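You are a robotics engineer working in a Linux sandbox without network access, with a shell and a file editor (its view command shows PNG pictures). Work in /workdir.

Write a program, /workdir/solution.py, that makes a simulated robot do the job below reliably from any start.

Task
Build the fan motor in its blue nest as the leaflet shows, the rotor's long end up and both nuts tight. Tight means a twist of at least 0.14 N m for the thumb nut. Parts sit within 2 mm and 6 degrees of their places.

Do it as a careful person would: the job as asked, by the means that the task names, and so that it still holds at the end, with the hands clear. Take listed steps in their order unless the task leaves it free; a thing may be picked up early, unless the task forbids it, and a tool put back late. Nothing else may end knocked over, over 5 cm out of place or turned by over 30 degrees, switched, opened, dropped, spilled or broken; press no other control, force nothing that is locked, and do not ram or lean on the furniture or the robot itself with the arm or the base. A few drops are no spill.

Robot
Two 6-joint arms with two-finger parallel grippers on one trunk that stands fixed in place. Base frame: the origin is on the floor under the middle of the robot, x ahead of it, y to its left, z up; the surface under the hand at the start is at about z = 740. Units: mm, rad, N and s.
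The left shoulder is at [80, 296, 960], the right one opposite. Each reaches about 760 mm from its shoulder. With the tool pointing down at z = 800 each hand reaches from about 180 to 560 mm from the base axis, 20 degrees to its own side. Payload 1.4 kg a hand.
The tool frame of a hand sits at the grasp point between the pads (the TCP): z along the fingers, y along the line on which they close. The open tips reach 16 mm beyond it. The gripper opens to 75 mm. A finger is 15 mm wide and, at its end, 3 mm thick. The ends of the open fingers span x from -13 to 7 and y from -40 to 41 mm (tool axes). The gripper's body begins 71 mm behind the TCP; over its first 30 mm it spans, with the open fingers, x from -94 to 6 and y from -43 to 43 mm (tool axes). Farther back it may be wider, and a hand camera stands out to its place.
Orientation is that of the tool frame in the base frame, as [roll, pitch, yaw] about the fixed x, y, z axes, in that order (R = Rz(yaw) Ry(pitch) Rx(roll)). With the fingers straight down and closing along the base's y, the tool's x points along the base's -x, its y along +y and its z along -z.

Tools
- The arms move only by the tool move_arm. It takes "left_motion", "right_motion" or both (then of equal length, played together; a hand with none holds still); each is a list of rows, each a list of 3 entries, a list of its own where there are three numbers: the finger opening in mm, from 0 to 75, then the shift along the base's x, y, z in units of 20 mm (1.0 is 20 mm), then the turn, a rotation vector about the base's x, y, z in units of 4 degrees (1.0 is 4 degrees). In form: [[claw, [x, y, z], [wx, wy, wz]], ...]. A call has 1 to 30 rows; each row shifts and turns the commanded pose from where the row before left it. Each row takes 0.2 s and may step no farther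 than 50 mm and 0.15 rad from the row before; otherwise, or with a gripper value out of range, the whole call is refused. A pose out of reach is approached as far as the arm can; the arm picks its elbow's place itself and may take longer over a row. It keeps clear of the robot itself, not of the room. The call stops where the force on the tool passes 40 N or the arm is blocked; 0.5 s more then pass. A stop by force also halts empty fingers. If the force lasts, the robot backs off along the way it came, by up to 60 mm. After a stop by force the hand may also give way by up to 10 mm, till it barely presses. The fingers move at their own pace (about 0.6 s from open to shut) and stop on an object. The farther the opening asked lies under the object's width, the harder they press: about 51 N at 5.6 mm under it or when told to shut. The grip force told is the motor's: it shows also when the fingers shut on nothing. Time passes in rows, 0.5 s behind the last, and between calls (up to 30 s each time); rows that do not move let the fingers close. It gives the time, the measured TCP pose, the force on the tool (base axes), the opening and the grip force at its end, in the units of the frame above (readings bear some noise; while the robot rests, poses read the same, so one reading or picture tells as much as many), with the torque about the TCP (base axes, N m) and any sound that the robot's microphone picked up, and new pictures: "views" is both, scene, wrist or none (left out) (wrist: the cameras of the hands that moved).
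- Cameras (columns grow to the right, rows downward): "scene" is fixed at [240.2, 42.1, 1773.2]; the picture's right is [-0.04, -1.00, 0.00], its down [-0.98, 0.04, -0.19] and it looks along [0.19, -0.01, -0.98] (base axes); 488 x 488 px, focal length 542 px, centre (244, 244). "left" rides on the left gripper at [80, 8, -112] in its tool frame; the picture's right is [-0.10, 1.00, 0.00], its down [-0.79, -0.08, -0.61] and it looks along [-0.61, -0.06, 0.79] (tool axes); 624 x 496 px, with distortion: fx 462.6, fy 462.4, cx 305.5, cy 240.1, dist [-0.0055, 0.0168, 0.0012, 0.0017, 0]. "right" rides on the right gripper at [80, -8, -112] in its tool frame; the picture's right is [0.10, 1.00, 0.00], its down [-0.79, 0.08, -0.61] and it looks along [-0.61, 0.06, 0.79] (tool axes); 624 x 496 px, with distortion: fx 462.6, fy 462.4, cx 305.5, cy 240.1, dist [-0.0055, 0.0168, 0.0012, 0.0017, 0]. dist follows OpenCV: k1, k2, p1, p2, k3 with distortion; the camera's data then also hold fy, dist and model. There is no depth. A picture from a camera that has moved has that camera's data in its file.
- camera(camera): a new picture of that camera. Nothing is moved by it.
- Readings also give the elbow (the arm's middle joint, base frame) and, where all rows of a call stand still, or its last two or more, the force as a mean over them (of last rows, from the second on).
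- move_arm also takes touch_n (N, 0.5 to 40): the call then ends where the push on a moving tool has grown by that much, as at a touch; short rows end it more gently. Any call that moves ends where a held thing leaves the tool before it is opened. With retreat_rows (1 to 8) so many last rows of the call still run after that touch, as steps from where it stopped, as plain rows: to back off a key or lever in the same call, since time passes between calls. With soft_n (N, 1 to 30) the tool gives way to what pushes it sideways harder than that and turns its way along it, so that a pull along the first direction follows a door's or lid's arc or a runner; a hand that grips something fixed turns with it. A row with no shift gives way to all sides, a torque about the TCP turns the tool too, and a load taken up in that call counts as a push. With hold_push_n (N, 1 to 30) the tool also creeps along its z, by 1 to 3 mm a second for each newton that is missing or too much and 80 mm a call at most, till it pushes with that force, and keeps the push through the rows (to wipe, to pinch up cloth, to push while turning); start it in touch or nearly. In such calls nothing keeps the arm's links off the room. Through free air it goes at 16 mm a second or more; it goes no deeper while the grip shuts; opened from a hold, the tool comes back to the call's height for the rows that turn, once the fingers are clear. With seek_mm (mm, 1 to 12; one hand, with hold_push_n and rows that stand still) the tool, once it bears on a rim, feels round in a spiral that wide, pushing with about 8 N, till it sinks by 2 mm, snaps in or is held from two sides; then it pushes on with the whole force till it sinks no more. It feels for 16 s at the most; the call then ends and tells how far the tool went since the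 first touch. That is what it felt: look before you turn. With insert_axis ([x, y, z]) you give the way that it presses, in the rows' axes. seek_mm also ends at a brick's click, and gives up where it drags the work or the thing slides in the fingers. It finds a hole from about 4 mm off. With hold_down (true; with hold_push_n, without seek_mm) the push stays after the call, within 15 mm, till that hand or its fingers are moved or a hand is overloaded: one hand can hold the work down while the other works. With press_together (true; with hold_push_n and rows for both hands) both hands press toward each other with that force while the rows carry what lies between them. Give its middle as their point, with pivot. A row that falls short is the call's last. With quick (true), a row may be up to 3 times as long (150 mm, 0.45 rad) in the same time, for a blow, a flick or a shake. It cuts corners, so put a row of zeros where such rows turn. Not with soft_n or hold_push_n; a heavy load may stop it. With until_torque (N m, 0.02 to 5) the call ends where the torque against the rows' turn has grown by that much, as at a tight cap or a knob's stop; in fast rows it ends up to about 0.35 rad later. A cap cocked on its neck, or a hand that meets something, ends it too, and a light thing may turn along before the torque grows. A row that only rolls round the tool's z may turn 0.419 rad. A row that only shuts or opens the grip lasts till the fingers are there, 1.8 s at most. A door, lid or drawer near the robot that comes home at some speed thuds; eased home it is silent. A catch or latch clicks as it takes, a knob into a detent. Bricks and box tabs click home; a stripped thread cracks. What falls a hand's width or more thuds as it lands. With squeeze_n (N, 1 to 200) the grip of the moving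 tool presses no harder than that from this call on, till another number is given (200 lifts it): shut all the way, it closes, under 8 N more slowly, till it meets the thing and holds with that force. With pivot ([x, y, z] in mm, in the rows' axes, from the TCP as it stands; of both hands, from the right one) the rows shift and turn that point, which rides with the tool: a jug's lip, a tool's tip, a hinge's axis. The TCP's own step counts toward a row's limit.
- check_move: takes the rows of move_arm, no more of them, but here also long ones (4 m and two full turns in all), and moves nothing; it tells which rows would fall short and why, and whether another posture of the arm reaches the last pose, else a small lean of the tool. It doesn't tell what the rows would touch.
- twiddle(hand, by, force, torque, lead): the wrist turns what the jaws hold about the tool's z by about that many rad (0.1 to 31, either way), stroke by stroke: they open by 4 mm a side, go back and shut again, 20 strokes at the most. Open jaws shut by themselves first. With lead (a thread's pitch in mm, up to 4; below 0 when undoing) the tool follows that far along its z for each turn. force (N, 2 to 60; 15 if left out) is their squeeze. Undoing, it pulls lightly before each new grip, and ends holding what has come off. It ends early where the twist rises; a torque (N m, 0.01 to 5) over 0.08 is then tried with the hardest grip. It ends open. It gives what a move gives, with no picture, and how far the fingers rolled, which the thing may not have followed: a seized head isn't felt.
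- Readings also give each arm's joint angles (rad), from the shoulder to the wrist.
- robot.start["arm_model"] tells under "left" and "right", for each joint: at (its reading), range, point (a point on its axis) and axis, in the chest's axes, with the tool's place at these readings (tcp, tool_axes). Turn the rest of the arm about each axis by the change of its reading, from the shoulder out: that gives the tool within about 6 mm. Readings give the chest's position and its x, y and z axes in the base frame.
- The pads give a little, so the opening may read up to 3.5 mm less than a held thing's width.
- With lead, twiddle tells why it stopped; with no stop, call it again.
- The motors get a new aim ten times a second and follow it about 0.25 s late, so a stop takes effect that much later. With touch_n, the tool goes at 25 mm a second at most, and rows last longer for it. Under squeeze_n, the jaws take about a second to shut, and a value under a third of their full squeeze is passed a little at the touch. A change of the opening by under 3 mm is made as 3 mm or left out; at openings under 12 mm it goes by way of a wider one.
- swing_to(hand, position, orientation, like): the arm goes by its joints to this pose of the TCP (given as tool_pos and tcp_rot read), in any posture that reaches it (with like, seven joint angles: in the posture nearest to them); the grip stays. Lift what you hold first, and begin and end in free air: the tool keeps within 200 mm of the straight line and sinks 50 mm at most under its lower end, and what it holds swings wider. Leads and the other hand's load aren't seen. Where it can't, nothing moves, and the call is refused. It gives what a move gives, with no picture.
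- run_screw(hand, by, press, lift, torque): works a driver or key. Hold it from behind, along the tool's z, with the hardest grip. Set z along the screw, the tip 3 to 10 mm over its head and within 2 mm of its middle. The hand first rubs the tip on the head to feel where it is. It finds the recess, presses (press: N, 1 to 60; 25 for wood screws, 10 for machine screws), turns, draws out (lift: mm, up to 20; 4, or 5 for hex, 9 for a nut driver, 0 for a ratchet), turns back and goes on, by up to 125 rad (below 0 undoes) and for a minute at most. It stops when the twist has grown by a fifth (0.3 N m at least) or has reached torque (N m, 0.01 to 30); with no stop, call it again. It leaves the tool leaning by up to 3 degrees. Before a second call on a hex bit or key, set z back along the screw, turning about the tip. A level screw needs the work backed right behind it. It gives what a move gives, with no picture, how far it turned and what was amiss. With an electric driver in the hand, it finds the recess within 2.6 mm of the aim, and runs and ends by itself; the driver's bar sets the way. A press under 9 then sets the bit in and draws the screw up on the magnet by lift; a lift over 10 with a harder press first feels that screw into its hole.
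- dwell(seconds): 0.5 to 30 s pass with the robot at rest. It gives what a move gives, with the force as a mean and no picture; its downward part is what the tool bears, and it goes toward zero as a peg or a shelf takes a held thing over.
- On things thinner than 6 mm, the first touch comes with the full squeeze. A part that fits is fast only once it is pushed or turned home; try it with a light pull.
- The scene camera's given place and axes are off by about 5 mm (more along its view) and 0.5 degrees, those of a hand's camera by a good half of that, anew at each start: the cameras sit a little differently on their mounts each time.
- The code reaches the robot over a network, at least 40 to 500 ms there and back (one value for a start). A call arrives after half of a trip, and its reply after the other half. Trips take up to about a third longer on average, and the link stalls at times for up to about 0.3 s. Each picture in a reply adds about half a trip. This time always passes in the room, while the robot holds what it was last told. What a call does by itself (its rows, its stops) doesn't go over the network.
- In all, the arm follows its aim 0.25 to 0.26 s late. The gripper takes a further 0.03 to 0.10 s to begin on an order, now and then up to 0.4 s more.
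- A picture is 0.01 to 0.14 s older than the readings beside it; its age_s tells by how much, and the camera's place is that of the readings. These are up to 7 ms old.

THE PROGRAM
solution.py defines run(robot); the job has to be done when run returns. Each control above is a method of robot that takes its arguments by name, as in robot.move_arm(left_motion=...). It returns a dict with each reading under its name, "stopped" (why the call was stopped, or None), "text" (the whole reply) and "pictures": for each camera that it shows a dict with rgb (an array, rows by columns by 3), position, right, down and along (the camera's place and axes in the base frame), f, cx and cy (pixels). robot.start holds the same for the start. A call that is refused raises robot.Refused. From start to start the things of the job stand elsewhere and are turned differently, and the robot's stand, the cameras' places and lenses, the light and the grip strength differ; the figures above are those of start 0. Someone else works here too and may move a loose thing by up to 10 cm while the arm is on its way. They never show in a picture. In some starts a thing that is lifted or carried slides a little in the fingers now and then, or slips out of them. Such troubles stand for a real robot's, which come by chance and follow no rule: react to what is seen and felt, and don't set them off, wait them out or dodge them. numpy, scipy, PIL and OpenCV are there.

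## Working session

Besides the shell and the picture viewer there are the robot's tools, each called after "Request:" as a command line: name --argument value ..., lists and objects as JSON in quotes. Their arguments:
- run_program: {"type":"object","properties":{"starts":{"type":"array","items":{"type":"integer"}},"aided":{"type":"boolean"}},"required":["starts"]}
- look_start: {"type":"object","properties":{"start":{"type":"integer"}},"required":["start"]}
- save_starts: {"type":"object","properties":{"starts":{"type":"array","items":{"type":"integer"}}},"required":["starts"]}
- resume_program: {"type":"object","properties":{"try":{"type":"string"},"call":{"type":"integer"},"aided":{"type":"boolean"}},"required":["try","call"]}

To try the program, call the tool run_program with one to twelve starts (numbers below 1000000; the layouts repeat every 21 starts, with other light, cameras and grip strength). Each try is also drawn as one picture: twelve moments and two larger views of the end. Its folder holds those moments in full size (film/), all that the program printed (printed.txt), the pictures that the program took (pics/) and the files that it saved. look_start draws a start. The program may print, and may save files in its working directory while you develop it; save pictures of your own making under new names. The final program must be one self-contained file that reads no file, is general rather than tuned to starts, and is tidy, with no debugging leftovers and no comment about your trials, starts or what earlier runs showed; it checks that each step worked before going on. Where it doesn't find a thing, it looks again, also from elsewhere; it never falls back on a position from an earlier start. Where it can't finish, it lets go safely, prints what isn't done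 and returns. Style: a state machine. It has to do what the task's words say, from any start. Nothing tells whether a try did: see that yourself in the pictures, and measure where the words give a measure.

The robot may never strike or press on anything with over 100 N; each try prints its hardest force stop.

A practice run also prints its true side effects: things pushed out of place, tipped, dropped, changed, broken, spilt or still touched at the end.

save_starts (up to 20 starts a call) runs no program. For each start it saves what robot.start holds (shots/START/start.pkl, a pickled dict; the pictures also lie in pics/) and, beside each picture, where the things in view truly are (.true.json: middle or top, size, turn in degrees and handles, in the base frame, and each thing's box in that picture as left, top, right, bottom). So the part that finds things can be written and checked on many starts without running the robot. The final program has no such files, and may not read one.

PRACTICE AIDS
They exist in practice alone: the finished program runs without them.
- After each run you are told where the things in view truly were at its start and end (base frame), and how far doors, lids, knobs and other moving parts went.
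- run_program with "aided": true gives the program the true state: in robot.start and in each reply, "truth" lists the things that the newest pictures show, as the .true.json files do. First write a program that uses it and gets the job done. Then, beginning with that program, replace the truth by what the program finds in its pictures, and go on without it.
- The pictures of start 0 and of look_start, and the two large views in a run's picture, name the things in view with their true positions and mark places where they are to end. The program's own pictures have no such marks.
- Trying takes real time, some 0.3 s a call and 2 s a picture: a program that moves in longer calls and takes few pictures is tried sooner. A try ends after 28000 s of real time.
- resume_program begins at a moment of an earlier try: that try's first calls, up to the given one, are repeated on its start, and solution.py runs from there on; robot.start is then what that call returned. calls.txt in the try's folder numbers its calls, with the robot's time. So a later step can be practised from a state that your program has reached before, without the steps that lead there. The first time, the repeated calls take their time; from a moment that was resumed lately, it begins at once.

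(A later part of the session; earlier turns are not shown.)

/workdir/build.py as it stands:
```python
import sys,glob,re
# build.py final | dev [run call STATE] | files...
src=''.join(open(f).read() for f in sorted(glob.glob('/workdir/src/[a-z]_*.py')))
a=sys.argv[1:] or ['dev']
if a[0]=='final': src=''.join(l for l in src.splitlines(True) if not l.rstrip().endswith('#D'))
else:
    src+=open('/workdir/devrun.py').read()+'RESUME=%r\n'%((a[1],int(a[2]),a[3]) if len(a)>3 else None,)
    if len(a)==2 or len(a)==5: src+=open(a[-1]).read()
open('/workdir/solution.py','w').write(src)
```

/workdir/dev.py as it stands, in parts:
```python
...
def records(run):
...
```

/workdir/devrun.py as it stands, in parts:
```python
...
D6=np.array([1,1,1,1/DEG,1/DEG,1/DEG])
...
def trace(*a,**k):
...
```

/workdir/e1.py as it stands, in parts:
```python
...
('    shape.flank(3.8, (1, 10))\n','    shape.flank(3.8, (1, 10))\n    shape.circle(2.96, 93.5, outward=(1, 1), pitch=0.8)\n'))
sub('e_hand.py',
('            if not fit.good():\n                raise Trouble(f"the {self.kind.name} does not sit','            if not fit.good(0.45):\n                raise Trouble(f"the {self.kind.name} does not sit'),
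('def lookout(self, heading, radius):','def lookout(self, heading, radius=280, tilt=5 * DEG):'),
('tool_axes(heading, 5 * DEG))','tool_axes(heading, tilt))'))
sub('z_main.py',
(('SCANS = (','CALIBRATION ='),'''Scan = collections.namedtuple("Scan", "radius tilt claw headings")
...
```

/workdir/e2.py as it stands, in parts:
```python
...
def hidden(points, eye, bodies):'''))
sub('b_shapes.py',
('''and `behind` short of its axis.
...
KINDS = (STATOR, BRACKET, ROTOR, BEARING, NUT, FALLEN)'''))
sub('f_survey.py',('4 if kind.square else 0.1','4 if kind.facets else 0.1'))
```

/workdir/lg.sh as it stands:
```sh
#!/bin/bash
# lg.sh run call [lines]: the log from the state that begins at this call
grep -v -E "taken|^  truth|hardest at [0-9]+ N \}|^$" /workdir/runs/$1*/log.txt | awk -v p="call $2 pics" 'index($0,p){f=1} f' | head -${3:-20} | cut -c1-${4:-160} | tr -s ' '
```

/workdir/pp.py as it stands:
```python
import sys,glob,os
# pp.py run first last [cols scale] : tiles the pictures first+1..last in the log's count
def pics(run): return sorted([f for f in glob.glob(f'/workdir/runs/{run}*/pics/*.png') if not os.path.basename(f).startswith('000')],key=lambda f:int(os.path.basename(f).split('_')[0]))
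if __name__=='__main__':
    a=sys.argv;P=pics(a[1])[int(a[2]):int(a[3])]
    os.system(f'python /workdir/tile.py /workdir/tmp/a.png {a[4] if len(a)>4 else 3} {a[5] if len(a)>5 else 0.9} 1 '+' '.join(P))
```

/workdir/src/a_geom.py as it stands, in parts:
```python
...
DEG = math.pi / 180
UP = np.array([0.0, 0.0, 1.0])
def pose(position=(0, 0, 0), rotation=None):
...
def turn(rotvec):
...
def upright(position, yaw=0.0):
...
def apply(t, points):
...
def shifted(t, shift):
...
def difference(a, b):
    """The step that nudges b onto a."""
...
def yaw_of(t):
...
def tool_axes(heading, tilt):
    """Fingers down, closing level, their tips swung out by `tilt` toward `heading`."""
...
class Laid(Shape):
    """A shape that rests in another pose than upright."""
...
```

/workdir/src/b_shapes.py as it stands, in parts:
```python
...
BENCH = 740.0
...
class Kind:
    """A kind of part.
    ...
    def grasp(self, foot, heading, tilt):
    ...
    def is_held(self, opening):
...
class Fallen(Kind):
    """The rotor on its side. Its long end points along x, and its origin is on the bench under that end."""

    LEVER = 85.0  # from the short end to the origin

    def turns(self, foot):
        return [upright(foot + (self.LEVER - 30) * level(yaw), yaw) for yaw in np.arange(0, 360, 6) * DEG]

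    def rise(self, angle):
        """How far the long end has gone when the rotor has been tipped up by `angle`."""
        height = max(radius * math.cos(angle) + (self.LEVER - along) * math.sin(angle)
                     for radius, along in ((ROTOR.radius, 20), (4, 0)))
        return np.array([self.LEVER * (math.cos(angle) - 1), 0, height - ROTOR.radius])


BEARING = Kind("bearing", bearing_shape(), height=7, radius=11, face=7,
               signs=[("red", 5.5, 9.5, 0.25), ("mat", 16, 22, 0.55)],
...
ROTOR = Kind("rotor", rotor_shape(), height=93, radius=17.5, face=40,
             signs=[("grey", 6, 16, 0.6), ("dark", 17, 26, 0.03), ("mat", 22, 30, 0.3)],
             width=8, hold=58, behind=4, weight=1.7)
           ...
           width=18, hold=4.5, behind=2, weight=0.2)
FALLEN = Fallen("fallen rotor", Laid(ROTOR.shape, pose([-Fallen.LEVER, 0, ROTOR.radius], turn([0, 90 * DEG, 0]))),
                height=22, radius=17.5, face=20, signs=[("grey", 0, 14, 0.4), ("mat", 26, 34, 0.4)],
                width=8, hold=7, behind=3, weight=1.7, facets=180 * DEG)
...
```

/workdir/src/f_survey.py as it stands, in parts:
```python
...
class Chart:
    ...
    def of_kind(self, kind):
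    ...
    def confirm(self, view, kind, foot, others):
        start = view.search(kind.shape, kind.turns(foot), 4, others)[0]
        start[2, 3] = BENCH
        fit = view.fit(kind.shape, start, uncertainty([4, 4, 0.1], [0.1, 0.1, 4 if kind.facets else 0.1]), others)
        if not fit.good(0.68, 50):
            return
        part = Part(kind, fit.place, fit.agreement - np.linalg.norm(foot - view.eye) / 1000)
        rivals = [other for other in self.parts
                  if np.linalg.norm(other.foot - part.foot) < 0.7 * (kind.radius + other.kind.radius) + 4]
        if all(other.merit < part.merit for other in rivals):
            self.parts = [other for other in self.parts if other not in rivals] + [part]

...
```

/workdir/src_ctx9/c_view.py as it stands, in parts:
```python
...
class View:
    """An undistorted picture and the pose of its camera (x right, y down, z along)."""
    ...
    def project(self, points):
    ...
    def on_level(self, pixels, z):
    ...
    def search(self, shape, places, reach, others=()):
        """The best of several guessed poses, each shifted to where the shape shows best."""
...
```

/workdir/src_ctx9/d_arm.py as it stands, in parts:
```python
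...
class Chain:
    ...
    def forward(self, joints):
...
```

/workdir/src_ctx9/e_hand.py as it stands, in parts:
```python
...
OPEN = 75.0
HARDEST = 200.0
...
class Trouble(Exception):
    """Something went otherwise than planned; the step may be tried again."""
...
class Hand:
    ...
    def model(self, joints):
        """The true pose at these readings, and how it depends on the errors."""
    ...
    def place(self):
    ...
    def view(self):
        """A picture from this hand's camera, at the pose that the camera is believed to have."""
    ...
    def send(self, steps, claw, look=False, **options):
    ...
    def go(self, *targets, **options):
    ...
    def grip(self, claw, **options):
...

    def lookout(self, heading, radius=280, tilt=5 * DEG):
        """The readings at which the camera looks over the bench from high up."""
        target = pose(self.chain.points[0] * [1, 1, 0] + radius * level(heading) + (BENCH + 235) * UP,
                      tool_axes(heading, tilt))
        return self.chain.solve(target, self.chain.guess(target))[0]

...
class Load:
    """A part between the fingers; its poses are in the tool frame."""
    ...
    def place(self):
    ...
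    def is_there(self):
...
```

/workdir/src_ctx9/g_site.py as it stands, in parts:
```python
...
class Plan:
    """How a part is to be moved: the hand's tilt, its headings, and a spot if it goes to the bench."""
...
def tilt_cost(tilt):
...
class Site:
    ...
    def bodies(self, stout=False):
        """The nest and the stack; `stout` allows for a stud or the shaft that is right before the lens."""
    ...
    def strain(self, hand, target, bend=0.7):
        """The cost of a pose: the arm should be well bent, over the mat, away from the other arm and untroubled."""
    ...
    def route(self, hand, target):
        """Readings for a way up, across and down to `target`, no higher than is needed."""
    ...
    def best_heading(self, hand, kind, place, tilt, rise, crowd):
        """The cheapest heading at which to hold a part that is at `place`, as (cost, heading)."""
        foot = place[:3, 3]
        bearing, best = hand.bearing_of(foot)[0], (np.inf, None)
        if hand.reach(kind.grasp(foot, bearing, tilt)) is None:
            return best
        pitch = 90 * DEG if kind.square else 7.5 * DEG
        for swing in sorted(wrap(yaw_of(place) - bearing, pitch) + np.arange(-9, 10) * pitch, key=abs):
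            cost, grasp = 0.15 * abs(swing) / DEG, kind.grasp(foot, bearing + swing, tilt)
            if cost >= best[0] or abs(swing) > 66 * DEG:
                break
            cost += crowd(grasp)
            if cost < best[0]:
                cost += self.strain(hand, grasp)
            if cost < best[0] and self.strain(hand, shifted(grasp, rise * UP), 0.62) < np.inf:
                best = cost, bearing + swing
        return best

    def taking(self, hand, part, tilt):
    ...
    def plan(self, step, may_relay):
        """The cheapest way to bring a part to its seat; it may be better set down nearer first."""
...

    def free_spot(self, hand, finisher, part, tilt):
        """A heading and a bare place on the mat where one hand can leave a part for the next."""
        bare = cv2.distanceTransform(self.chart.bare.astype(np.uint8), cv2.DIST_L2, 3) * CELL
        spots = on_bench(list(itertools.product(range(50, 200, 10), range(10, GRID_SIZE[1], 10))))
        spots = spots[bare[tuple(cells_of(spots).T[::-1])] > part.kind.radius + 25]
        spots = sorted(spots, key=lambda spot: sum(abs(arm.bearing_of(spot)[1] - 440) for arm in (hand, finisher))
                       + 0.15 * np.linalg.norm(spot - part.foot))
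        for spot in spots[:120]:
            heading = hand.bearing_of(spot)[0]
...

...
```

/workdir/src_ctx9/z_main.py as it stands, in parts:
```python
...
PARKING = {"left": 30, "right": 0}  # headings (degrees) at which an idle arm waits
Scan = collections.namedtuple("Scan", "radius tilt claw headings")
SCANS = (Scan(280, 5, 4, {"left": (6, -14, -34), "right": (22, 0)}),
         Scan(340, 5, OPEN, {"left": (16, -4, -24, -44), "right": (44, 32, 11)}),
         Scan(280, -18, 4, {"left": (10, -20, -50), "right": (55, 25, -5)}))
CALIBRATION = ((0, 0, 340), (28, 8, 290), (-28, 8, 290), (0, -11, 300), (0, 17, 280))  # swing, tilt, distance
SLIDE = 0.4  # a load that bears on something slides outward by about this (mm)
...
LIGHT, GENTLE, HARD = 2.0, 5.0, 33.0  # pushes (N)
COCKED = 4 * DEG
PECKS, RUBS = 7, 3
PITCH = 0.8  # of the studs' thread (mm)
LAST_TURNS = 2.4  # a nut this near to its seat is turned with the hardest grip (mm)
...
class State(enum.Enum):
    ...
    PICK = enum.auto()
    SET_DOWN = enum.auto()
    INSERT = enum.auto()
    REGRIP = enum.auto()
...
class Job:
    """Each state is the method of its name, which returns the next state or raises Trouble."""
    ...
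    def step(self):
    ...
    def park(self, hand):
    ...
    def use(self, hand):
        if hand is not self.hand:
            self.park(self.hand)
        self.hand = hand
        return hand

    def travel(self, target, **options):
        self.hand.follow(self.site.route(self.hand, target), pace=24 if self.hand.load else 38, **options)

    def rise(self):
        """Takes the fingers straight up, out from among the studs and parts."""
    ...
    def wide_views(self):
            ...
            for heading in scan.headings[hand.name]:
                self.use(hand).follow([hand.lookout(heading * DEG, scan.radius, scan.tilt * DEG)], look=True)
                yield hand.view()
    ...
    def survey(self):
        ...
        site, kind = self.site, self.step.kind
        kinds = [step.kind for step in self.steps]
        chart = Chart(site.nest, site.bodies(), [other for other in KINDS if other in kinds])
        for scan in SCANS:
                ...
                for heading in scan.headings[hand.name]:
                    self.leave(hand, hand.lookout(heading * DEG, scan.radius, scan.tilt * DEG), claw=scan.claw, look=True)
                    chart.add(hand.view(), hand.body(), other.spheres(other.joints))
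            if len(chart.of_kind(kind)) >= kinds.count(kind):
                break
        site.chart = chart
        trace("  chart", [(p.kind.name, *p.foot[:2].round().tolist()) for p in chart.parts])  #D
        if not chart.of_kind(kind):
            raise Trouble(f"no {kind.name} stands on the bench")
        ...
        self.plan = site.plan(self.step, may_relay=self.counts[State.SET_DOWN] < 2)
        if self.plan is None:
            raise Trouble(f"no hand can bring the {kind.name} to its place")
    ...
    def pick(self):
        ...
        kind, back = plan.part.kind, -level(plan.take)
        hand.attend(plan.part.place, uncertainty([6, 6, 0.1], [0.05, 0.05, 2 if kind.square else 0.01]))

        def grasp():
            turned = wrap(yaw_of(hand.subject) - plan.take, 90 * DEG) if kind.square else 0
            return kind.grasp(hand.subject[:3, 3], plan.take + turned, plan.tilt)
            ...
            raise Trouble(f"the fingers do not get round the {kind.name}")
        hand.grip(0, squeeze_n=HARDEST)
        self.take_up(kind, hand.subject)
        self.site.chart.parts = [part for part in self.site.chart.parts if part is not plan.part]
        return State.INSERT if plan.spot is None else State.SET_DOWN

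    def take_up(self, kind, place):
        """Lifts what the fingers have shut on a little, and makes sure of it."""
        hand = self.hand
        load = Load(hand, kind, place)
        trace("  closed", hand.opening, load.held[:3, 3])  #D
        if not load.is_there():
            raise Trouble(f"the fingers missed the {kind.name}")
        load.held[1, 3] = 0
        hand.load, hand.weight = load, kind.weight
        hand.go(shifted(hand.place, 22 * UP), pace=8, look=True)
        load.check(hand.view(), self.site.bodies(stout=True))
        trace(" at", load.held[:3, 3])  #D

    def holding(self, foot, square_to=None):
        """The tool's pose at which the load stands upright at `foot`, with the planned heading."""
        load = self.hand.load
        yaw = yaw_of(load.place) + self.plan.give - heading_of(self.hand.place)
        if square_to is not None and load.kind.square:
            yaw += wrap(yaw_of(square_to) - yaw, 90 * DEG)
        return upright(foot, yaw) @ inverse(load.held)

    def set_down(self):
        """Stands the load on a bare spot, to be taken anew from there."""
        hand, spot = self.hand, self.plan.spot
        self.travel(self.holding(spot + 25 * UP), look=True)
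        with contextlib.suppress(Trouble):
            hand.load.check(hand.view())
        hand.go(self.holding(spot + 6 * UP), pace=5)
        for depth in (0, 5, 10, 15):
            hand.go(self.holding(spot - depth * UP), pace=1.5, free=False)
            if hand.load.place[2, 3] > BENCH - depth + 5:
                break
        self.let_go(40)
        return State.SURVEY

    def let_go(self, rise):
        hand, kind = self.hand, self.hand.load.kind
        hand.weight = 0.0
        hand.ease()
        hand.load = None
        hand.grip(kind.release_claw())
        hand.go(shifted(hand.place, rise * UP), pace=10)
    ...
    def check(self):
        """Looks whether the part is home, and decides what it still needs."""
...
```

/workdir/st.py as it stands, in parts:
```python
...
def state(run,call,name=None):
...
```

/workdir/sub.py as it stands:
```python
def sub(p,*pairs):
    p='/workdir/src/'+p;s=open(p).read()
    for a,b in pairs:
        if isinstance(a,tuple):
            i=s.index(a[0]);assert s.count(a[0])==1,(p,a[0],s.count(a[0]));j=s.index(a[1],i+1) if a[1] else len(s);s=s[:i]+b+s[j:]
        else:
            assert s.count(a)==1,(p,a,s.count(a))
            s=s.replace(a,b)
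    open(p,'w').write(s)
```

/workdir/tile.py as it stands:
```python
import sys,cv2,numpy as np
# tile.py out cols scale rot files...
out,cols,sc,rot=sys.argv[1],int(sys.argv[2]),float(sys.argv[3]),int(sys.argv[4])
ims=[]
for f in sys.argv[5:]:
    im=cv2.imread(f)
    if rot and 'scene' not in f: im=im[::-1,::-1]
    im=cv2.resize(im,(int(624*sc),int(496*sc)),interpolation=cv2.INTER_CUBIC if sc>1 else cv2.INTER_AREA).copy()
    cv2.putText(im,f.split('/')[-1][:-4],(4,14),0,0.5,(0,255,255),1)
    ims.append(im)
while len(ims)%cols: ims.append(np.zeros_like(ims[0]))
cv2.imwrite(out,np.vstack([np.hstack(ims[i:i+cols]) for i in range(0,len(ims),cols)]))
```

View /workdir/tmp/a.png

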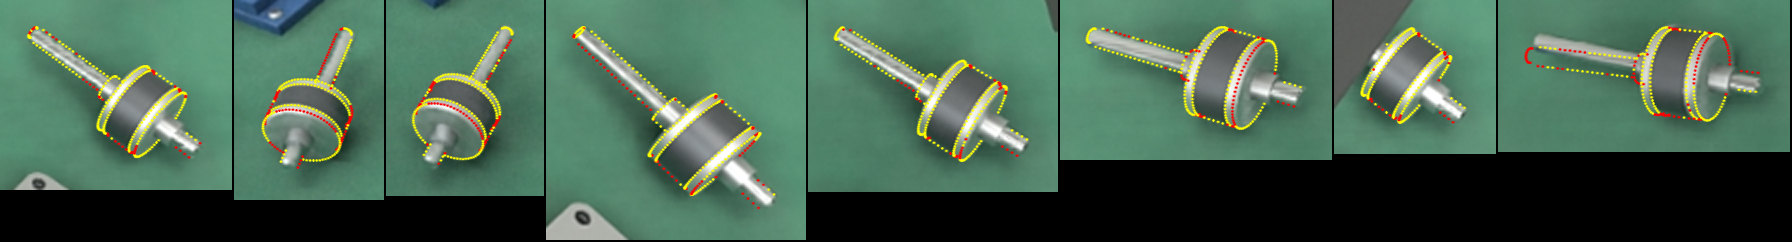

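```bash
cd /workdir && cat > e3.py <<'EOF'
from sub import sub
sub('b_shapes.py',
(('    LEVER = 85.0','BEARING = Kind('),'''    BODY = np.array([-55.0, 0.0, 0.0])  # where it rests on the bench
    LYING = pose(BODY + [-30, 0, 17.5], turn([0, 90 * DEG, 0]))  # of the rotor's own frame
    RAISING = np.array([50 * UP, BODY / 2 + 63 * UP, BODY + 66 * UP])  # the long end's way as it is tipped up

    def turns(self, foot):
        return [upright(foot, yaw * DEG) @ pose(-self.BODY) for yaw in range(0, 360, 6)]


'''),
(('FALLEN = Fallen(','KINDS = '),'''FALLEN = Fallen("fallen rotor", Laid(ROTOR.shape, Fallen.LYING), height=22, radius=17.5, face=20,
                signs=[("grey", 0, 14, 0.4), ("mat", 26, 34, 0.55)],
                width=8, hold=7, behind=3, weight=1.7, facets=180 * DEG)
'''))
sub('f_survey.py',
('''kind.turns(foot), 4, others)[0]
        start[2, 3] = BENCH
''','''kind.turns(foot), 10 if kind is FALLEN else 4, others)[0]
        start[:3, 3] = view.on_level(view.project(start[:3, 3]), BENCH)
'''))
sub('g_site.py',
('pitch = 90 * DEG if kind.square else 7.5 * DEG','pitch = kind.facets or 7.5 * DEG'),
('abs(swing) > 66 * DEG:','abs(swing) > max(66 * DEG, 0.55 * pitch):'),
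('    def free_spot(self','''    def plan_raising(self, part):
        """The cheapest way to take the fallen rotor by its long end and tip it upright."""
        way, plans = part.place[:3, :3] @ FALLEN.RAISING[-1] + 25 * UP, []
        for hand, tilt in itertools.product(self.hands, np.arange(2, 47, 4) * DEG):
            cost, take = self.taking(hand, part, tilt)
            if take is not None:
                cost += tilt_cost(tilt) + self.strain(hand, shifted(FALLEN.grasp(part.foot, take, tilt), way), 0.62)
                plans.append(Plan(cost, hand, part, tilt, take, take, apply(part.place, FALLEN.BODY)))
        return min((plan for plan in plans if plan.cost < np.inf), key=lambda plan: plan.cost, default=None)

    def free_spot(self'''))
sub('z_main.py',
('    SET_DOWN = enum.auto()\n','    RAISE_ROTOR = enum.auto()\n    SET_DOWN = enum.auto()\n'),
('COCKED = 4 * DEG\n','COCKED = 4 * DEG\nSLIPPED = 8.0  # a part that has slid this far in the fingers is taken anew (mm)\n'),
('''        kinds = [step.kind for step in self.steps]
''','''        kinds = [step.kind for step in self.steps] + [FALLEN] * (kind is ROTOR)
'''),
('''            if len(chart.of_kind(kind)) >= kinds.count(kind):
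''','''            if len(chart.of_kind(kind) + chart.of_kind(FALLEN)) >= kinds.count(kind):
'''),
(('        if not chart.of_kind(kind):','        if self.plan is None:'),'''        self.park(self.hand)
        if chart.of_kind(kind):
            self.plan = site.plan(self.step, may_relay=self.counts[State.SET_DOWN] < 2)
        elif chart.of_kind(FALLEN):
            self.plan = site.plan_raising(max(chart.of_kind(FALLEN), key=lambda part: part.merit))
        else:
            raise Trouble(f"no {kind.name} stands on the bench")
'''),
('2 if kind.square else 0.01','2 if kind.facets else 0.01'),
('plan.take, 90 * DEG) if kind.square else 0','plan.take, kind.facets) if kind.facets else 0'),
(('        hand.grip(0, squeeze_n=HARDEST)\n        self.take_up','    def holding('),'''        self.site.chart.parts = [part for part in self.site.chart.parts if part is not plan.part]
        if kind is FALLEN:
            return State.RAISE_ROTOR
        foot = hand.subject[:3, 3]
        if self.take_up(kind, hand.subject) > SLIPPED:
            plan.give = plan.take
            self.stand(foot)
            raise Trouble(f"the {kind.name} has slid in the fingers")
        return State.INSERT if plan.spot is None else State.SET_DOWN

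    def take_up(self, kind, place):
        """Shuts the fingers on a part, lifts it a little and makes sure of it. Tells how far it has slid."""
        hand = self.hand
        hand.grip(0, squeeze_n=HARDEST)
        load = Load(hand, kind, place)
        trace("  closed", hand.opening, load.held[:3, 3])  #D
        if not load.is_there():
            raise Trouble(f"the fingers missed the {kind.name}")
        load.held[1, 3] = 0
        hand.load, hand.weight, gripped = load, kind.weight, load.held[:3, 3]
        hand.go(shifted(hand.place, 22 * UP), pace=8, look=True)
        load.check(hand.view(), self.site.bodies(stout=True))
        trace(" at", load.held[:3, 3])  #D
        return np.linalg.norm(load.held[:3, 3] - gripped)

    def raise_rotor(self):
        """Tips the fallen rotor up by its long end, in a grip so light that the shaft turns in it."""
        hand = self.hand
        hand.grip(0, squeeze_n=GENTLE)
        trace("  light", hand.opening)  #D
        if not ROTOR.is_held(hand.opening):
            raise Trouble("the fingers missed the fallen rotor")
        hand.go(*(shifted(hand.place, hand.subject[:3, :3] @ way) for way in FALLEN.RAISING), pace=4, free=False)
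        hand.view()  #D
        foot = apply(hand.subject, FALLEN.BODY)
        self.take_up(ROTOR, upright(foot))
        self.stand(foot)
        return State.SURVEY

'''),
(('    def set_down(','    def let_go'),'''    def set_down(self):
        """Takes the load to a bare spot, to be picked anew from there."""
        self.travel(self.holding(self.plan.spot + 25 * UP))
        self.stand(self.plan.spot)
        return State.SURVEY

    def stand(self, spot):
        """Lowers the load until the bench bears it, and lets it go."""
        hand = self.hand
        hand.go(self.holding(spot + min(8, hand.load.place[2, 3] - spot[2]) * UP), pace=5, look=True)
        with contextlib.suppress(Trouble):
            hand.load.check(hand.view())
        for depth in (0, 5, 10, 15):
            hand.go(self.holding(spot - depth * UP), pace=1.5, free=False)
            trace(" stand", difference(hand.load.place, upright(spot, yaw_of(hand.load.place))) * D6)  #D
            if hand.load.place[2, 3] > spot[2] - depth + 5:
                break
        self.let_go(40)

'''))
EOF
python e3.py; cat > a12.py <<'EOF'
from st import *
job=state('058_start115',124);site=job.site
for h in job.hands:
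    for sc in SCANS:
        for hd in sc.headings[h.name]:
            q=h.lookout(hd*DEG,sc.radius,sc.tilt*DEG)
            try: site.route(h,h.model(q)[0]);ok=''
            except Trouble: ok='FAIL'
            if sc is SCANS[2] or ok: print(h.name,hd,q,ok)
EOF
python a12.py
```

```text
left 10 [-0.17  0.49  1.33  1.54  1.57 -0.  ] 
left -20 [ 0.35  0.49  1.33  1.54  1.57 -0.  ] 
left -50 [ 0.87  0.49  1.33  1.54  1.57 -0.  ] 
right 55 [ 0.96  0.49  1.33  1.54  1.57 -0.  ] FAIL
right 25 [ 0.44  0.49  1.33  1.54  1.57 -0.  ] FAIL
right -5 [-0.09  0.49  1.33  1.54  1.57 -0.  ] FAIL
```

```bash
cd /workdir && cat > a12.py <<'EOF'
from st import *
job=state('058_start115',124);site=job.site
h=job.hands[1]
for r in (150,180,210,240,280):
  for t in (5,0,-5,-10):
    q=h.lookout(0,r,t*DEG);T=h.chain.forward(q)@h.mount
    v=View.__new__(View);v.camera=T;v.focal=np.array([462.,462]);v.centre=np.array([305,240.])
    print(r,t,q[1:4],(v.on_level([[305,0],[305,495]],BENCH)[:,0]-80).round())
EOF
python a12.py
```

```text
150 5 [-0.38  2.14  1.3 ] [ 128. 1036.]
150 0 [-0.3   2.1   1.34] [108. 834.]
150 -5 [-0.22  2.06  1.39] [ 88. 700.]
150 -10 [-0.14  2.02  1.44] [ 67. 604.]
180 5 [-0.27  2.06  1.26] [ 158. 1066.]
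180 0 [-0.18  2.01  1.31] [138. 864.]
180 -5 [-0.1   1.96  1.37] [118. 730.]
180 -10 [-0.02  1.91  1.43] [ 97. 634.]
210 5 [-0.15  1.97  1.23] [ 188. 1096.]
210 0 [-0.07  1.91  1.3 ] [168. 894.]
210 -5 [0.01 1.85 1.36] [148. 760.]
210 -10 [0.09 1.8  1.43] [127. 664.]
240 5 [-0.04  1.87  1.22] [ 218. 1126.]
240 0 [0.05 1.8  1.3 ] [198. 924.]
240 -5 [0.12 1.73 1.37] [178. 790.]
240 -10 [0.2  1.67 1.45] [157. 694.]
280 5 [0.12 1.71 1.23] [ 258. 1166.]
280 0 [0.2  1.63 1.32] [238. 964.]
280 -5 [0.28 1.55 1.4 ] [218. 830.]
280 -10 [0.36 1.46 1.49] [197. 734.]
```

```bash
cd /workdir && cat > e4.py <<'EOF'
from sub import sub
sub('e_hand.py',
('def lookout(self, heading, radius=280, tilt=5 * DEG):','def lookout(self, heading, radius=280):'),
('''UP,
                      tool_axes(heading, tilt))''','''UP,
                      tool_axes(heading, 5 * DEG))'''))
sub('z_main.py',
(('Scan = coll','CALIBRATION ='),'''Scan = collections.namedtuple("Scan", "radius claw headings")
SCANS = (Scan(280, 4, {"left": (6, -14, -34), "right": (22, 0)}),
         Scan(340, OPEN, {"left": (16, -4, -24, -44), "right": (44, 32, 11)}),
         Scan(200, 4, {"left": (20, -15, -50), "right": (50, 15, -20)}))
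'''),
('hand.lookout(heading * DEG, scan.radius, scan.tilt * DEG)], look','hand.lookout(heading * DEG, scan.radius)], look'),
('hand.lookout(heading * DEG, scan.radius, scan.tilt * DEG), claw','hand.lookout(heading * DEG, scan.radius), claw'))
EOF
python e4.py; cat > x7.py <<'EOF'
# stop once the rotor is in
_ns=Job.next_step
def _next(self):
    if self.step.kind is ROTOR: print('rotor in');return State.END
    return _ns(self)
Job.next_step=_next
TROUBLES=4
EOF
python build.py dev 058_start115 104 SURVEY x7.py
```

```text
(no output)
```

Request:
resume_program --try "058_start115" --call 104 --aided true

```text
start 115: the program ran to its end; ended at 426 s after 98 calls; force stops 0; side effects: none; picture: runs/059_start115/film.png
truly, at the start (base frame, mm): ball bearing middle [447.0, 14.0, 743.0], turned -66.0 degrees; ball bearing middle [522.0, 347.0, 743.0], turned 114.0 degrees; wound stator middle [660.0, 298.0, 758.0], turned 90.0 degrees; rotor middle [377.0, 37.0, 786.0], turned -85.0 degrees; front motor bracket middle [386.0, 133.0, 752.0], turned 27.0 degrees; thumb nut middle [391.0, 314.0, 746.0], turned 116.0 degrees; thumb nut middle [504.0, -53.0, 746.0], turned 100.0 degrees; rear motor bracket middle [535.0, 190.0, 783.0], turned -90.0 degrees
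truly, at the end (base frame, mm): ball bearing middle [534.0, 190.0, 757.0], turned -72.0 degrees; ball bearing middle [522.0, 347.0, 743.0], turned 114.0 degrees; wound stator middle [534.0, 190.0, 780.0], turned 90.0 degrees; rotor middle [371.0, 34.0, 758.0], turned -131.0 degrees; front motor bracket middle [386.0, 133.0, 752.0], turned 27.0 degrees; thumb nut middle [391.0, 314.0, 746.0], turned 116.0 degrees; thumb nut middle [504.0, -53.0, 746.0], turned 100.0 degrees; rear motor bracket middle [535.0, 190.0, 783.0], turned -90.0 degrees
Not done: rotor, upper bearing, front bracket, first nut, second nut. Last trouble: stopped in row 10 (left hand): the held thing left the tool; the commanded pose is now the measured one.
```

```bash
cd /workdir && ./lg.sh 059 104 60 170; python pp.py 059_start115 5 13 4 0.7
```

```text
== SURVEY rotor call 104 pics 0 t 0 real 0
 chart [('front bracket', 391.0, 134.0), ('bearing', 520.0, 351.0), ('thumb nut', 389.0, 315.0), ('fallen rotor', 492.0, 82.0), ('thumb nut', 507.0, -53.0)]
 plan left 7.4 [492.24 81.76 740. ] [18. 22.87 22.87] [441.56 60.38 740.01]
== PICK rotor call 110 pics 5 t 222.1 real 17
 see 0.74 [ 1.42 1.45 -0.39 -0.01 0.04 0.96] miss [-18.51 -8.54 44.28 -0.42 0.37 -0.02]
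 see 0.79 [-0.04 0.2 0.41 -0.03 0.04 -0.08] miss [-4.93 -3.25 13.43 -0.07 0.11 -0.23]
 see 0.81 [-0.16 -0.57 -0.05 0.06 -0.04 0.03] miss [-0.32 0.24 3.65 -0.03 0.05 0.07]
 see 0.81 [-0.55 0.1 -0.17 0.01 0.02 -0.04] miss [ 0.79 0.13 1.28 -0.22 -0.08 0.02]
== RAISE_ROTOR rotor call 115 pics 9 t 232.8 real 23
 light 7.3
 closed 7.3 [22.66 -4.53 77.84]
 slid [ 3.31 -0.61 9.08 -0.4 -16.98 -0.37]
TROUBLE RAISE_ROTOR the rotor does not sit well in the fingers
== RECOVER rotor call 120 pics 11 t 244.4 real 32
== SET_DOWN rotor call 122 pics 11 t 246.9 real 34
 slid [ 2.79 -0.44 8.58 -0.83 -5.01 0.09] stand [ 1.49 0.16 0.65 -0.14 -0.14 0. ]
 stand [ 1.43 -0.99 -3.49 -0.31 -0.32 0. ]
 stand [ 0.28 0.11 -9.68 -0.11 -0.09 0. ]
 stand [ 1.2 -0.61 -13.84 -0.2 -0.18 0. ]
== SURVEY rotor call 131 pics 12 t 263.3 real 45
 chart [('thumb nut', 390.0, 315.0), ('bearing', 520.0, 351.0), ('fallen rotor', 421.0, 3.0), ('front bracket', 390.0, 132.0), ('thumb nut', 507.0, -53.0)]
 plan left 0.1 [420.57 3.46 739.99] [ 18. -40.02 -40.02] [378.45 38.83 740. ]
== PICK rotor call 137 pics 17 t 281.9 real 61
 see 0.8 [-0.61 -1.41 -0.61 0.02 0.01 -0.3 ] miss [-14.58 13. 47.27 -0.01 -0.17 0.24]
 see 0.79 [-0.24 -0.39 0.28 -0.02 -0.03 -0.06] miss [-1.65 0.84 15.45 -0.27 -0.1 0.03]
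 see 0.8 [ 0.16 0.04 0.38 0.02 0.04 -0.05] miss [ 0.29 0.37 3.26 0.11 -0.16 0.07]
 see 0.79 [-0.23 0.06 0.06 0.01 0.01 -0.02] miss [-0.34 0.55 0.12 0.2 0.02 0.09]
== RAISE_ROTOR rotor call 142 pics 21 t 292.7 real 67
 light 7.0
 closed 7.2 [22.01 1.76 82.8 ]
 slid [ 1.57 -0.29 5.08 -0.32 -4.66 0.07]
TROUBLE RAISE_ROTOR the rotor does not sit well in the fingers
== RECOVER rotor call 147 pics 23 t 304.3 real 76
== SET_DOWN rotor call 149 pics 23 t 306.8 real 77
 slid [ -0.34 -0.31 -1.11 -0.34 -10.03 0.04] stand [ 1.98 -1.02 1.87 -0.31 -0.19 -0. ]
 stand [ 1.19 -0.28 -4.51 -0.28 -0.16 -0. ]
 stand [ 0.73 -0.27 -9.8 -0.16 -0.02 -0. ]
 stand [ 0.53 0.2 -16.17 -0.08 0.05 0. ]
== SURVEY rotor call 158 pics 24 t 321.4 real 87
 chart [('thumb nut', 390.0, 315.0), ('bearing', 521.0, 350.0), ('front bracket', 389.0, 131.0), ('fallen rotor', 366.0, -26.0), ('thumb nut', 507.0, -54.0)]
 plan left 0.0 [366.04 -26.2 740. ] [ 18. -46.64 -46.64] [328.28 13.79 740.01]
== PICK rotor call 164 pics 29 t 339.9 real 104
 see 0.78 [ 0.73 0.5 -0.7 0.05 0.01 -0.03] miss [-15.08 15.24 44.79 -0.16 0.66 -0.07]
 see 0.78 [ 0.11 -0.52 0.38 0. -0. -0.09] miss [-3.62 2.59 14.82 -0.2 0.3 -0.04]
 see 0.79 [ 0.23 0.22 0.28 -0. 0.02 0.03] miss [-0.99 -0.89 3.81 -0.05 0.25 -0.12]
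 see 0.78 [0.11 0.37 0.16 0.01 0.03 0.03] miss [-1.25 -0.05 -0.05 -0.03 -0.02 -0.09]
== RAISE_ROTOR rotor call 169 pics 33 t 351.6 real 111
 light 7.2
 closed 7.2 [19.09 0.97 81.87]
 slid [-2.46 0.2 -6.59 0.26 -8.87 -0.08]
TROUBLE RAISE_ROTOR the rotor does not sit well in the fingers
== RECOVER rotor call 174 pics 35 t 363.2 real 120
== SET_DOWN rotor call 176 pics 35 t 365.7 real 121
 slid [-2.4 0.04 -6.3 0.33 -8.67 -0.09] stand [ 0.55 -1.09 -0.1 -0.21 -0.23 -0. ]
 stand [ 0.88 -1.31 -4.81 -0.2 -0.21 -0. ]
 stand [ -0.02 -0.5 -10.16 -0.08 -0.06 -0. ]
 stand [ 1.63 -1.82 -14. -0.3 -0.33 -0. ]
== SURVEY rotor call 185 pics 36 t 380.1 real 131
 chart [('bearing', 521.0, 350.0), ('thumb nut', 390.0, 314.0), ('front bracket', 390.0, 132.0), ('fallen rotor', 408.0, 12.0), ('thumb nut', 505.0, -51.0)]
 plan left 9.9 [408.28 12.02 740. ] [ 18. -38.82 -38.82] [365.43 46.5 740.01]
```

View /workdir/tmp/a.png

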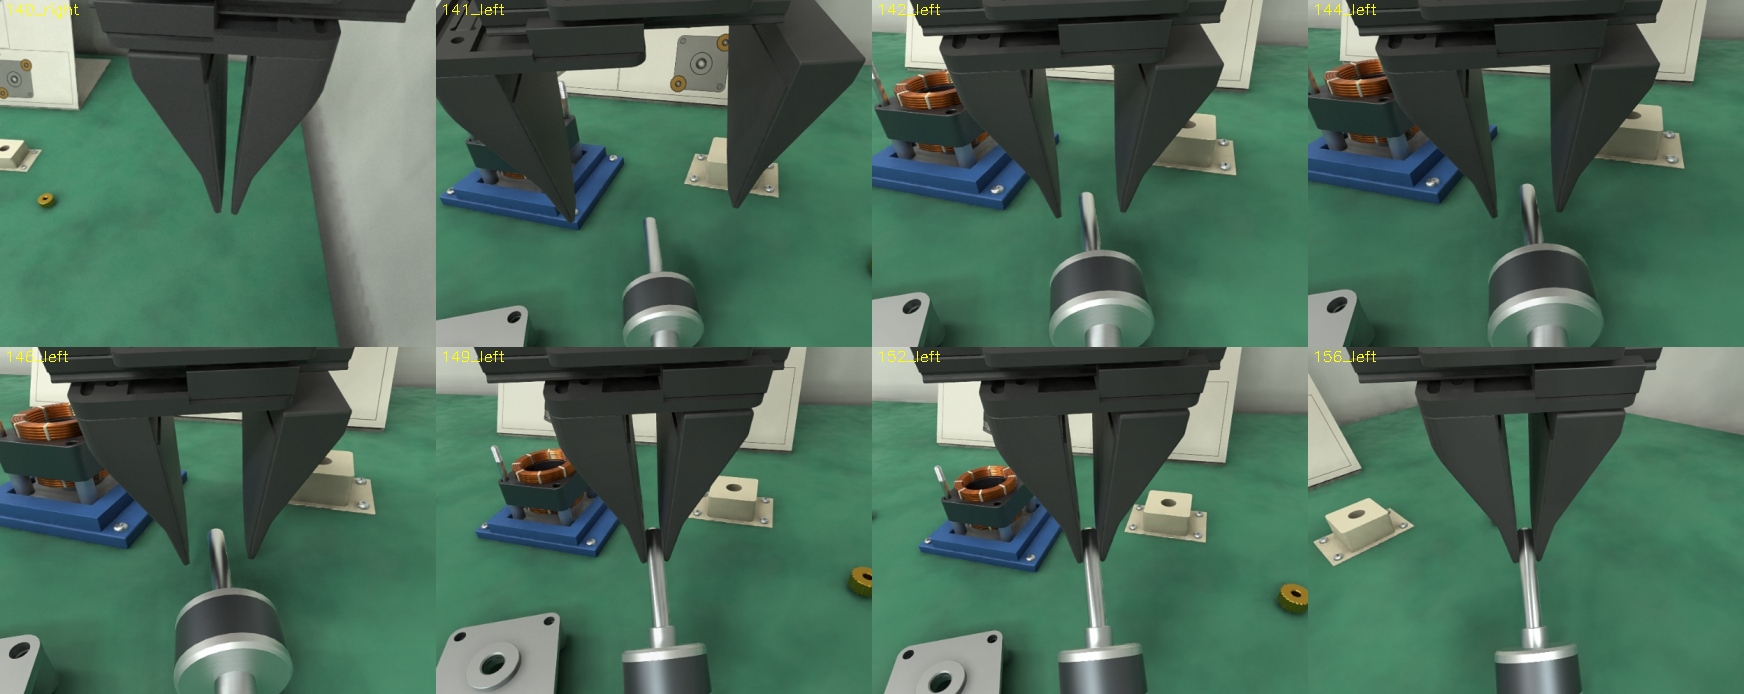

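```bash
cd /workdir && cat > x8.py <<'EOF'
def _raise(self):
    hand=self.hand
    def show(w):
        r=self.robot.camera(camera=hand.name)
        print(w,hand.opening,hand.reply[hand.name+'_finger_force'],(hand.place[:3,3]).round(),[(t['centre'],t.get('tilt')) for t in r.get('truth') or [] if t['name']=='rotor'])
    hand.grip(0,squeeze_n=3);show('grip')
    p=hand.place
    for way in FALLEN.RAISING:
        hand.go(shifted(p,hand.subject[:3,:3]@way),pace=4,free=False);show('way')
    hand.go(shifted(hand.place,22*UP),pace=4,free=False);show('up')
    for s in (2.5,2,1.5,1.2,1):
        hand.grip(0,squeeze_n=s);hand.send([np.zeros(6)]*5,0);show(s)
    return State.END
Job.raise_rotor=_raise
EOF
python build.py dev 059_start115 115 RAISE_ROTOR x8.py; head -3 runs/059_start115/calls.txt; grep -c . runs/059_start115/calls.txt
```

```text
1 2.3 s move_arm
2 4.8 s move_arm
3 4.9 s camera
202
```

Request:
resume_program --try "059_start115" --call 115 --aided true

```text
start 115: the program ran to its end; ended at 260 s after 25 calls; force stops 0; side effects: mo rotor is still touched; picture: runs/060_start115/film.png
truly, at the start (base frame, mm): ball bearing middle [447.0, 14.0, 743.0], turned -66.0 degrees; ball bearing middle [522.0, 347.0, 743.0], turned 114.0 degrees; wound stator middle [660.0, 298.0, 758.0], turned 90.0 degrees; rotor middle [377.0, 37.0, 786.0], turned -85.0 degrees; front motor bracket middle [386.0, 133.0, 752.0], turned 27.0 degrees; thumb nut middle [391.0, 314.0, 746.0], turned 116.0 degrees; thumb nut middle [504.0, -53.0, 746.0], turned 100.0 degrees; rear motor bracket middle [535.0, 190.0, 783.0], turned -90.0 degrees
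truly, at the end (base frame, mm): ball bearing middle [534.0, 190.0, 757.0], turned -72.0 degrees; ball bearing middle [522.0, 347.0, 743.0], turned 114.0 degrees; wound stator middle [534.0, 190.0, 780.0], turned 90.0 degrees; rotor middle [404.0, 56.0, 798.0], turned -76.0 degrees; front motor bracket middle [386.0, 133.0, 752.0], turned 27.0 degrees; thumb nut middle [391.0, 314.0, 746.0], turned 116.0 degrees; thumb nut middle [504.0, -53.0, 746.0], turned 100.0 degrees; rear motor bracket middle [535.0, 190.0, 783.0], turned -90.0 degrees; motor leaflet middle [812.0, 195.0, 873.0], turned -90.0 degrees
grip 7.3 26.3 [493.  82. 765.] [([452.0, 66.0, 757.0], 90)]
way 7.3 26.4 [489.  84. 801.] [([454.0, 71.0, 769.0], 57)]
way 7.3 26.3 [465.  76. 817.] [([432.0, 66.0, 783.0], 55)]
way 7.3 26.1 [441.  64. 821.] [([407.0, 53.0, 787.0], 54)]
up 7.3 26.1 [438.  66. 832.] [([404.0, 56.0, 798.0], 55)]
2.5 7.3 26.3 [438.  66. 832.] [([404.0, 56.0, 798.0], 55)]
2 7.3 26.4 [438.  66. 832.] [([404.0, 56.0, 798.0], 55)]
1.5 7.3 26.9 [438.  66. 832.] [([404.0, 56.0, 798.0], 55)]
1.2 7.3 26.2 [438.  66. 832.] [([404.0, 56.0, 798.0], 55)]
1 7.3 26.2 [438.  66. 832.] [([404.0, 56.0, 798.0], 55)]
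```

```bash
cd /workdir && cat > a13.py <<'EOF'
from dev import *
import re
for run in sys.argv[1:]:
    o=[]
    for r in records(run):
        if r['what']=='move' and 'squeeze_n' in r['options']:
            o.append(f"{r['n']}:{r['options']['squeeze_n']:.0f}>{re.search(r['hand']+r'_finger_force: (\S+)',r['text'])[1]}/{r['opening']}")
    print(run,' '.join(o[:14]))
R=[r for r in records('060') if r['what']=='move']
print(R[0]['text'][:900])
EOF
python a13.py 058_start115 059 058_start112 058_start120 2>&1 | cut -c1-400
```

```text
058_start115 26:200>55.1/20.7 72:200>55.0/57.9 99:200>54.7/6.9 103:200>0.1/6.0
059 116:5>26.5/7.3 119:200>26.0/7.3 143:5>37.6/7.0 146:200>38.2/7.2 170:5>42.1/7.2 173:200>42.2/7.2 197:5>38.4/7.2 200:200>0.0/6.2
058_start112 26:200>58.3/20.2 72:200>57.8/57.8 100:200>58.3/7.1 128:200>57.6/20.7 155:200>57.8/57.0 183:200>58.7/15.6 216:14>9.2/16.5 223:14>12.5/17.3 229:14>14.8/16.2 235:14>12.5/17.2 241:14>8.3/16.7 252:14>11.6/17.2 258:14>9.8/16.8 264:14>13.3/17.2
058_start120 26:200>58.7/20.3 87:200>58.7/57.8 117:200>59.2/7.0 145:200>58.8/20.3 173:200>59.0/57.1 176:200>0.1/5.9 190:200>59.3/57.1 213:200>59.2/57.1 240:200>59.3/16.4 274:14>11.7/17.3 280:14>12.1/17.3 287:14>10.1/16.9 293:14>11.7/17.3 298:14>9.6/16.9
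time_s: 235.3
left_tool_pos: [488.0, 74.6, 765.6]
left_tcp_rot: [-3.119, 0.335, -2.712]
left_ft_force: [-2.0, 1.2, 2.5]
left_mean force: [-1.07, 0.48, 1.44]
left_torque: [-0.04, 0.01, -0.01]
left_opening: 7.3
left_finger_force: 26.3
left_joint angles: [0.503, 0.918, 0.0, 1.347, 0.653, 1.824, 0.899]
left_elbow: [260.9, 189.1, 1120.0]
right_tool_pos: [339.8, -296.6, 976.7]
right_tcp_rot: [-3.135, 0.089, 3.142]
right_ft_force: [1.4, 1.5, 0.8]
right_mean force: [1.77, 0.89, 1.5]
right_torque: [0.01, 0.01, 0.02]
right_opening: 4.5
right_finger_force: 0.0
right_joint angles: [0.014, 0.113, 0.0, 1.707, 1.232, 1.58, 0.014]
right_elbow: [110.0, -298.9, 1221.9]
left joints allow a turn about the tool's z of: [2.967, -1.047]
chest position: [-0.1, 0.0, 960.1]
chest axes: [[1.0, 0.0, 0.0], [0.0, 1.0, 0.0], [0.0, 0.0, 1.0]]
```

```bash
cd /workdir && cat > x8.py <<'EOF'
def _raise(self):
    hand=self.hand
    def show(w):
        r=self.robot.camera(camera=hand.name)
        print(w,hand.opening,hand.reply[hand.name+'_finger_force'],(hand.place[:3,3]).round(),[(t['centre'],t.get('tilt')) for t in r.get('truth') or [] if t['name']=='rotor'])
    F=lambda:hand.reply[hand.name+'_finger_force']
    for c in (8.0,7.7,7.4,7.1,6.8,6.5,7.1,7.1,7.4,7.4):
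        hand.grip(14);hand.grip(c);print(c,hand.opening,F(),end=' | ')
    for c in np.arange(7.8,6,-0.15):
        hand.grip(14);hand.grip(c)
        if F()>3: break
    show('grip')
    p=hand.place
    for way in FALLEN.RAISING:
        hand.go(shifted(p,hand.subject[:3,:3]@way),pace=4,free=False);show('way')
    hand.go(shifted(hand.place,32*UP),pace=4,free=False);show('up')
    hand.grip(0);show('hard')
    return State.END
Job.raise_rotor=_raise
EOF
python build.py dev 059_start115 115 RAISE_ROTOR x8.py
```

```text
(no output)
```

Request:
resume_program --try "059_start115" --call 115 --aided true

```text
start 115: the program ran to its end; ended at 536 s after 184 calls; force stops 0; side effects: mo rotor is still touched; picture: runs/061_start115/film.png
truly, at the start (base frame, mm): ball bearing middle [447.0, 14.0, 743.0], turned -66.0 degrees; ball bearing middle [522.0, 347.0, 743.0], turned 114.0 degrees; wound stator middle [660.0, 298.0, 758.0], turned 90.0 degrees; rotor middle [377.0, 37.0, 786.0], turned -85.0 degrees; front motor bracket middle [386.0, 133.0, 752.0], turned 27.0 degrees; thumb nut middle [391.0, 314.0, 746.0], turned 116.0 degrees; thumb nut middle [504.0, -53.0, 746.0], turned 100.0 degrees; rear motor bracket middle [535.0, 190.0, 783.0], turned -90.0 degrees
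truly, at the end (base frame, mm): ball bearing middle [534.0, 190.0, 757.0], turned -72.0 degrees; ball bearing middle [522.0, 347.0, 743.0], turned 114.0 degrees; wound stator middle [534.0, 190.0, 780.0], turned 90.0 degrees; rotor middle [515.0, 77.0, 832.0], turned -59.0 degrees; front motor bracket middle [386.0, 133.0, 752.0], turned 27.0 degrees; thumb nut middle [391.0, 314.0, 746.0], turned 116.0 degrees; thumb nut middle [504.0, -53.0, 746.0], turned 100.0 degrees; rear motor bracket middle [535.0, 190.0, 783.0], turned -90.0 degrees; motor leaflet middle [812.0, 195.0, 873.0], turned -90.0 degrees
8.0 7.5 2.2 | 7.7 7.5 3.2 | 7.4 7.5 2.3 | 8.0 8.8 0.1 | 7.7 7.9 0.4 | 7.4 7.8 0.2 | 7.1 7.0 41.5 | 6.8 7.5 8.1 | 6.5 7.0 43.1 | 7.1 8.1 0.0 | 7.1 8.1 0.0 | 7.4 8.1 0.1 | 7.4 7.9 0.0 | 8.0 8.8 0.0 | 8.0 8.1 0.3 | 7.7 7.0 33.3 | 7.4 8.1 0.0 | 7.1 7.5 7.9 | 6.8 7.2 42.5 | 6.5 7.5 8.5 | 7.1 7.5 3.2 | 7.1 8.1 0.0 | 7.4 8.1 0.0 | 7.4 8.1 0.2 | 8.0 8.1 0.1 | 7.7 8.1 0.5 | 7.4 13.7 2.0 | 7.1 7.8 0.5 | 6.8 7.2 43.2 | 6.5 7.2 46.9 | 7.1 7.5 6.1 | 7.1 7.5 3.1 | 7.4 7.5 2.5 | 7.4 7.5 3.0 | grip 7.2 45.7 [599. 120. 764.] [([565.0, 98.0, 758.0], 88)]
way 7.2 45.5 [595. 123. 800.] [([561.0, 100.0, 792.0], 89)]
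way 7.2 45.0 [573. 110. 814.] [([540.0, 90.0, 807.0], 89)]
way 7.2 45.2 [550.  95. 819.] [([517.0, 76.0, 812.0], 89)]
up 7.2 46.2 [549.  97. 840.] [([515.0, 77.0, 832.0], 90)]
hard 7.2 46.1 [549.  97. 840.] [([515.0, 77.0, 832.0], 90)]
```

```bash
cd /workdir && grep -E "^==|TROUB|plan" runs/061*/log.txt | cut -c1-150 | head -30; cat > x8.py <<'EOF'
def _raise(self):
    hand=self.hand
    F=lambda:hand.reply[hand.name+'_finger_force']
    for c,s,w in ((0,1,14),(0,4,14),(0,10,14),(0,4,28),(0,10,28),(5,4,14),(6.5,4,14),(7,4,14),(7,4,28),(7,200,14)):
        o=[]
        for k in range(6):
            with contextlib.suppress(Trouble):
                hand.grip(w);hand.grip(c,squeeze_n=s);o.append((hand.opening,F()))
        print(c,s,w,o)
    return State.END
Job.raise_rotor=_raise
EOF
python build.py dev 059_start115 115 RAISE_ROTOR x8.py
```

```text
== RAISE_ROTOR rotor call 115 pics 0 t 0 real 0
TROUBLE RAISE_ROTOR stopped in row 1 (left hand): the held thing left the tool; the commanded pose is now the measured one
== RECOVER rotor call 123 pics 0 t 241.6 real 5
== CHECK rotor call 124 pics 0 t 243.0 real 6
== SURVEY rotor call 126 pics 1 t 247.8 real 9
  plan right 9.4 [491.76  83.89 740.  ] [30.   24.94 24.94] [441.89  60.7  740.02]
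== PICK rotor call 132 pics 6 t 268.1 real 30
== RAISE_ROTOR rotor call 140 pics 11 t 283.5 real 39
TROUBLE RAISE_ROTOR stopped in row 1 (right hand): the held thing left the tool; the commanded pose is now the measured one
== RECOVER rotor call 174 pics 11 t 324.8 real 58
== CHECK rotor call 175 pics 11 t 325.9 real 59
== SURVEY rotor call 177 pics 12 t 330.7 real 63
  plan left 17.5 [534.37  99.06 740.  ] [18.   24.71 24.71] [484.4   76.07 740.01]
== PICK rotor call 183 pics 17 t 354.8 real 85
== RAISE_ROTOR rotor call 188 pics 21 t 363.8 real 91
TROUBLE RAISE_ROTOR stopped in row 1 (left hand): the held thing left the tool; the commanded pose is now the measured one
== RECOVER rotor call 192 pics 21 t 368.9 real 93
== CHECK rotor call 193 pics 21 t 369.8 real 94
== SURVEY rotor call 195 pics 22 t 374.5 real 97
  plan left 40.5 [548.47 117.44 740.  ] [34.  25.3 25.3] [498.75  93.93 740.01]
== PICK rotor call 201 pics 27 t 395.1 real 117
== RAISE_ROTOR rotor call 206 pics 31 t 406.1 real 124
TROUBLE RAISE_ROTOR stopped in row 1 (left hand): the held thing left the tool; the commanded pose is now the measured one
== RECOVER rotor call 240 pics 31 t 445.9 real 143
== CHECK rotor call 241 pics 31 t 446.7 real 143
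== SURVEY rotor call 243 pics 32 t 451.7 real 147
  plan left 21.2 [604.37 122.79 740.  ] [34.   31.35 31.35] [557.4   94.17 740.  ]
== PICK rotor call 249 pics 37 t 470.3 real 165
== RAISE_ROTOR rotor call 254 pics 41 t 482.1 real 171
```

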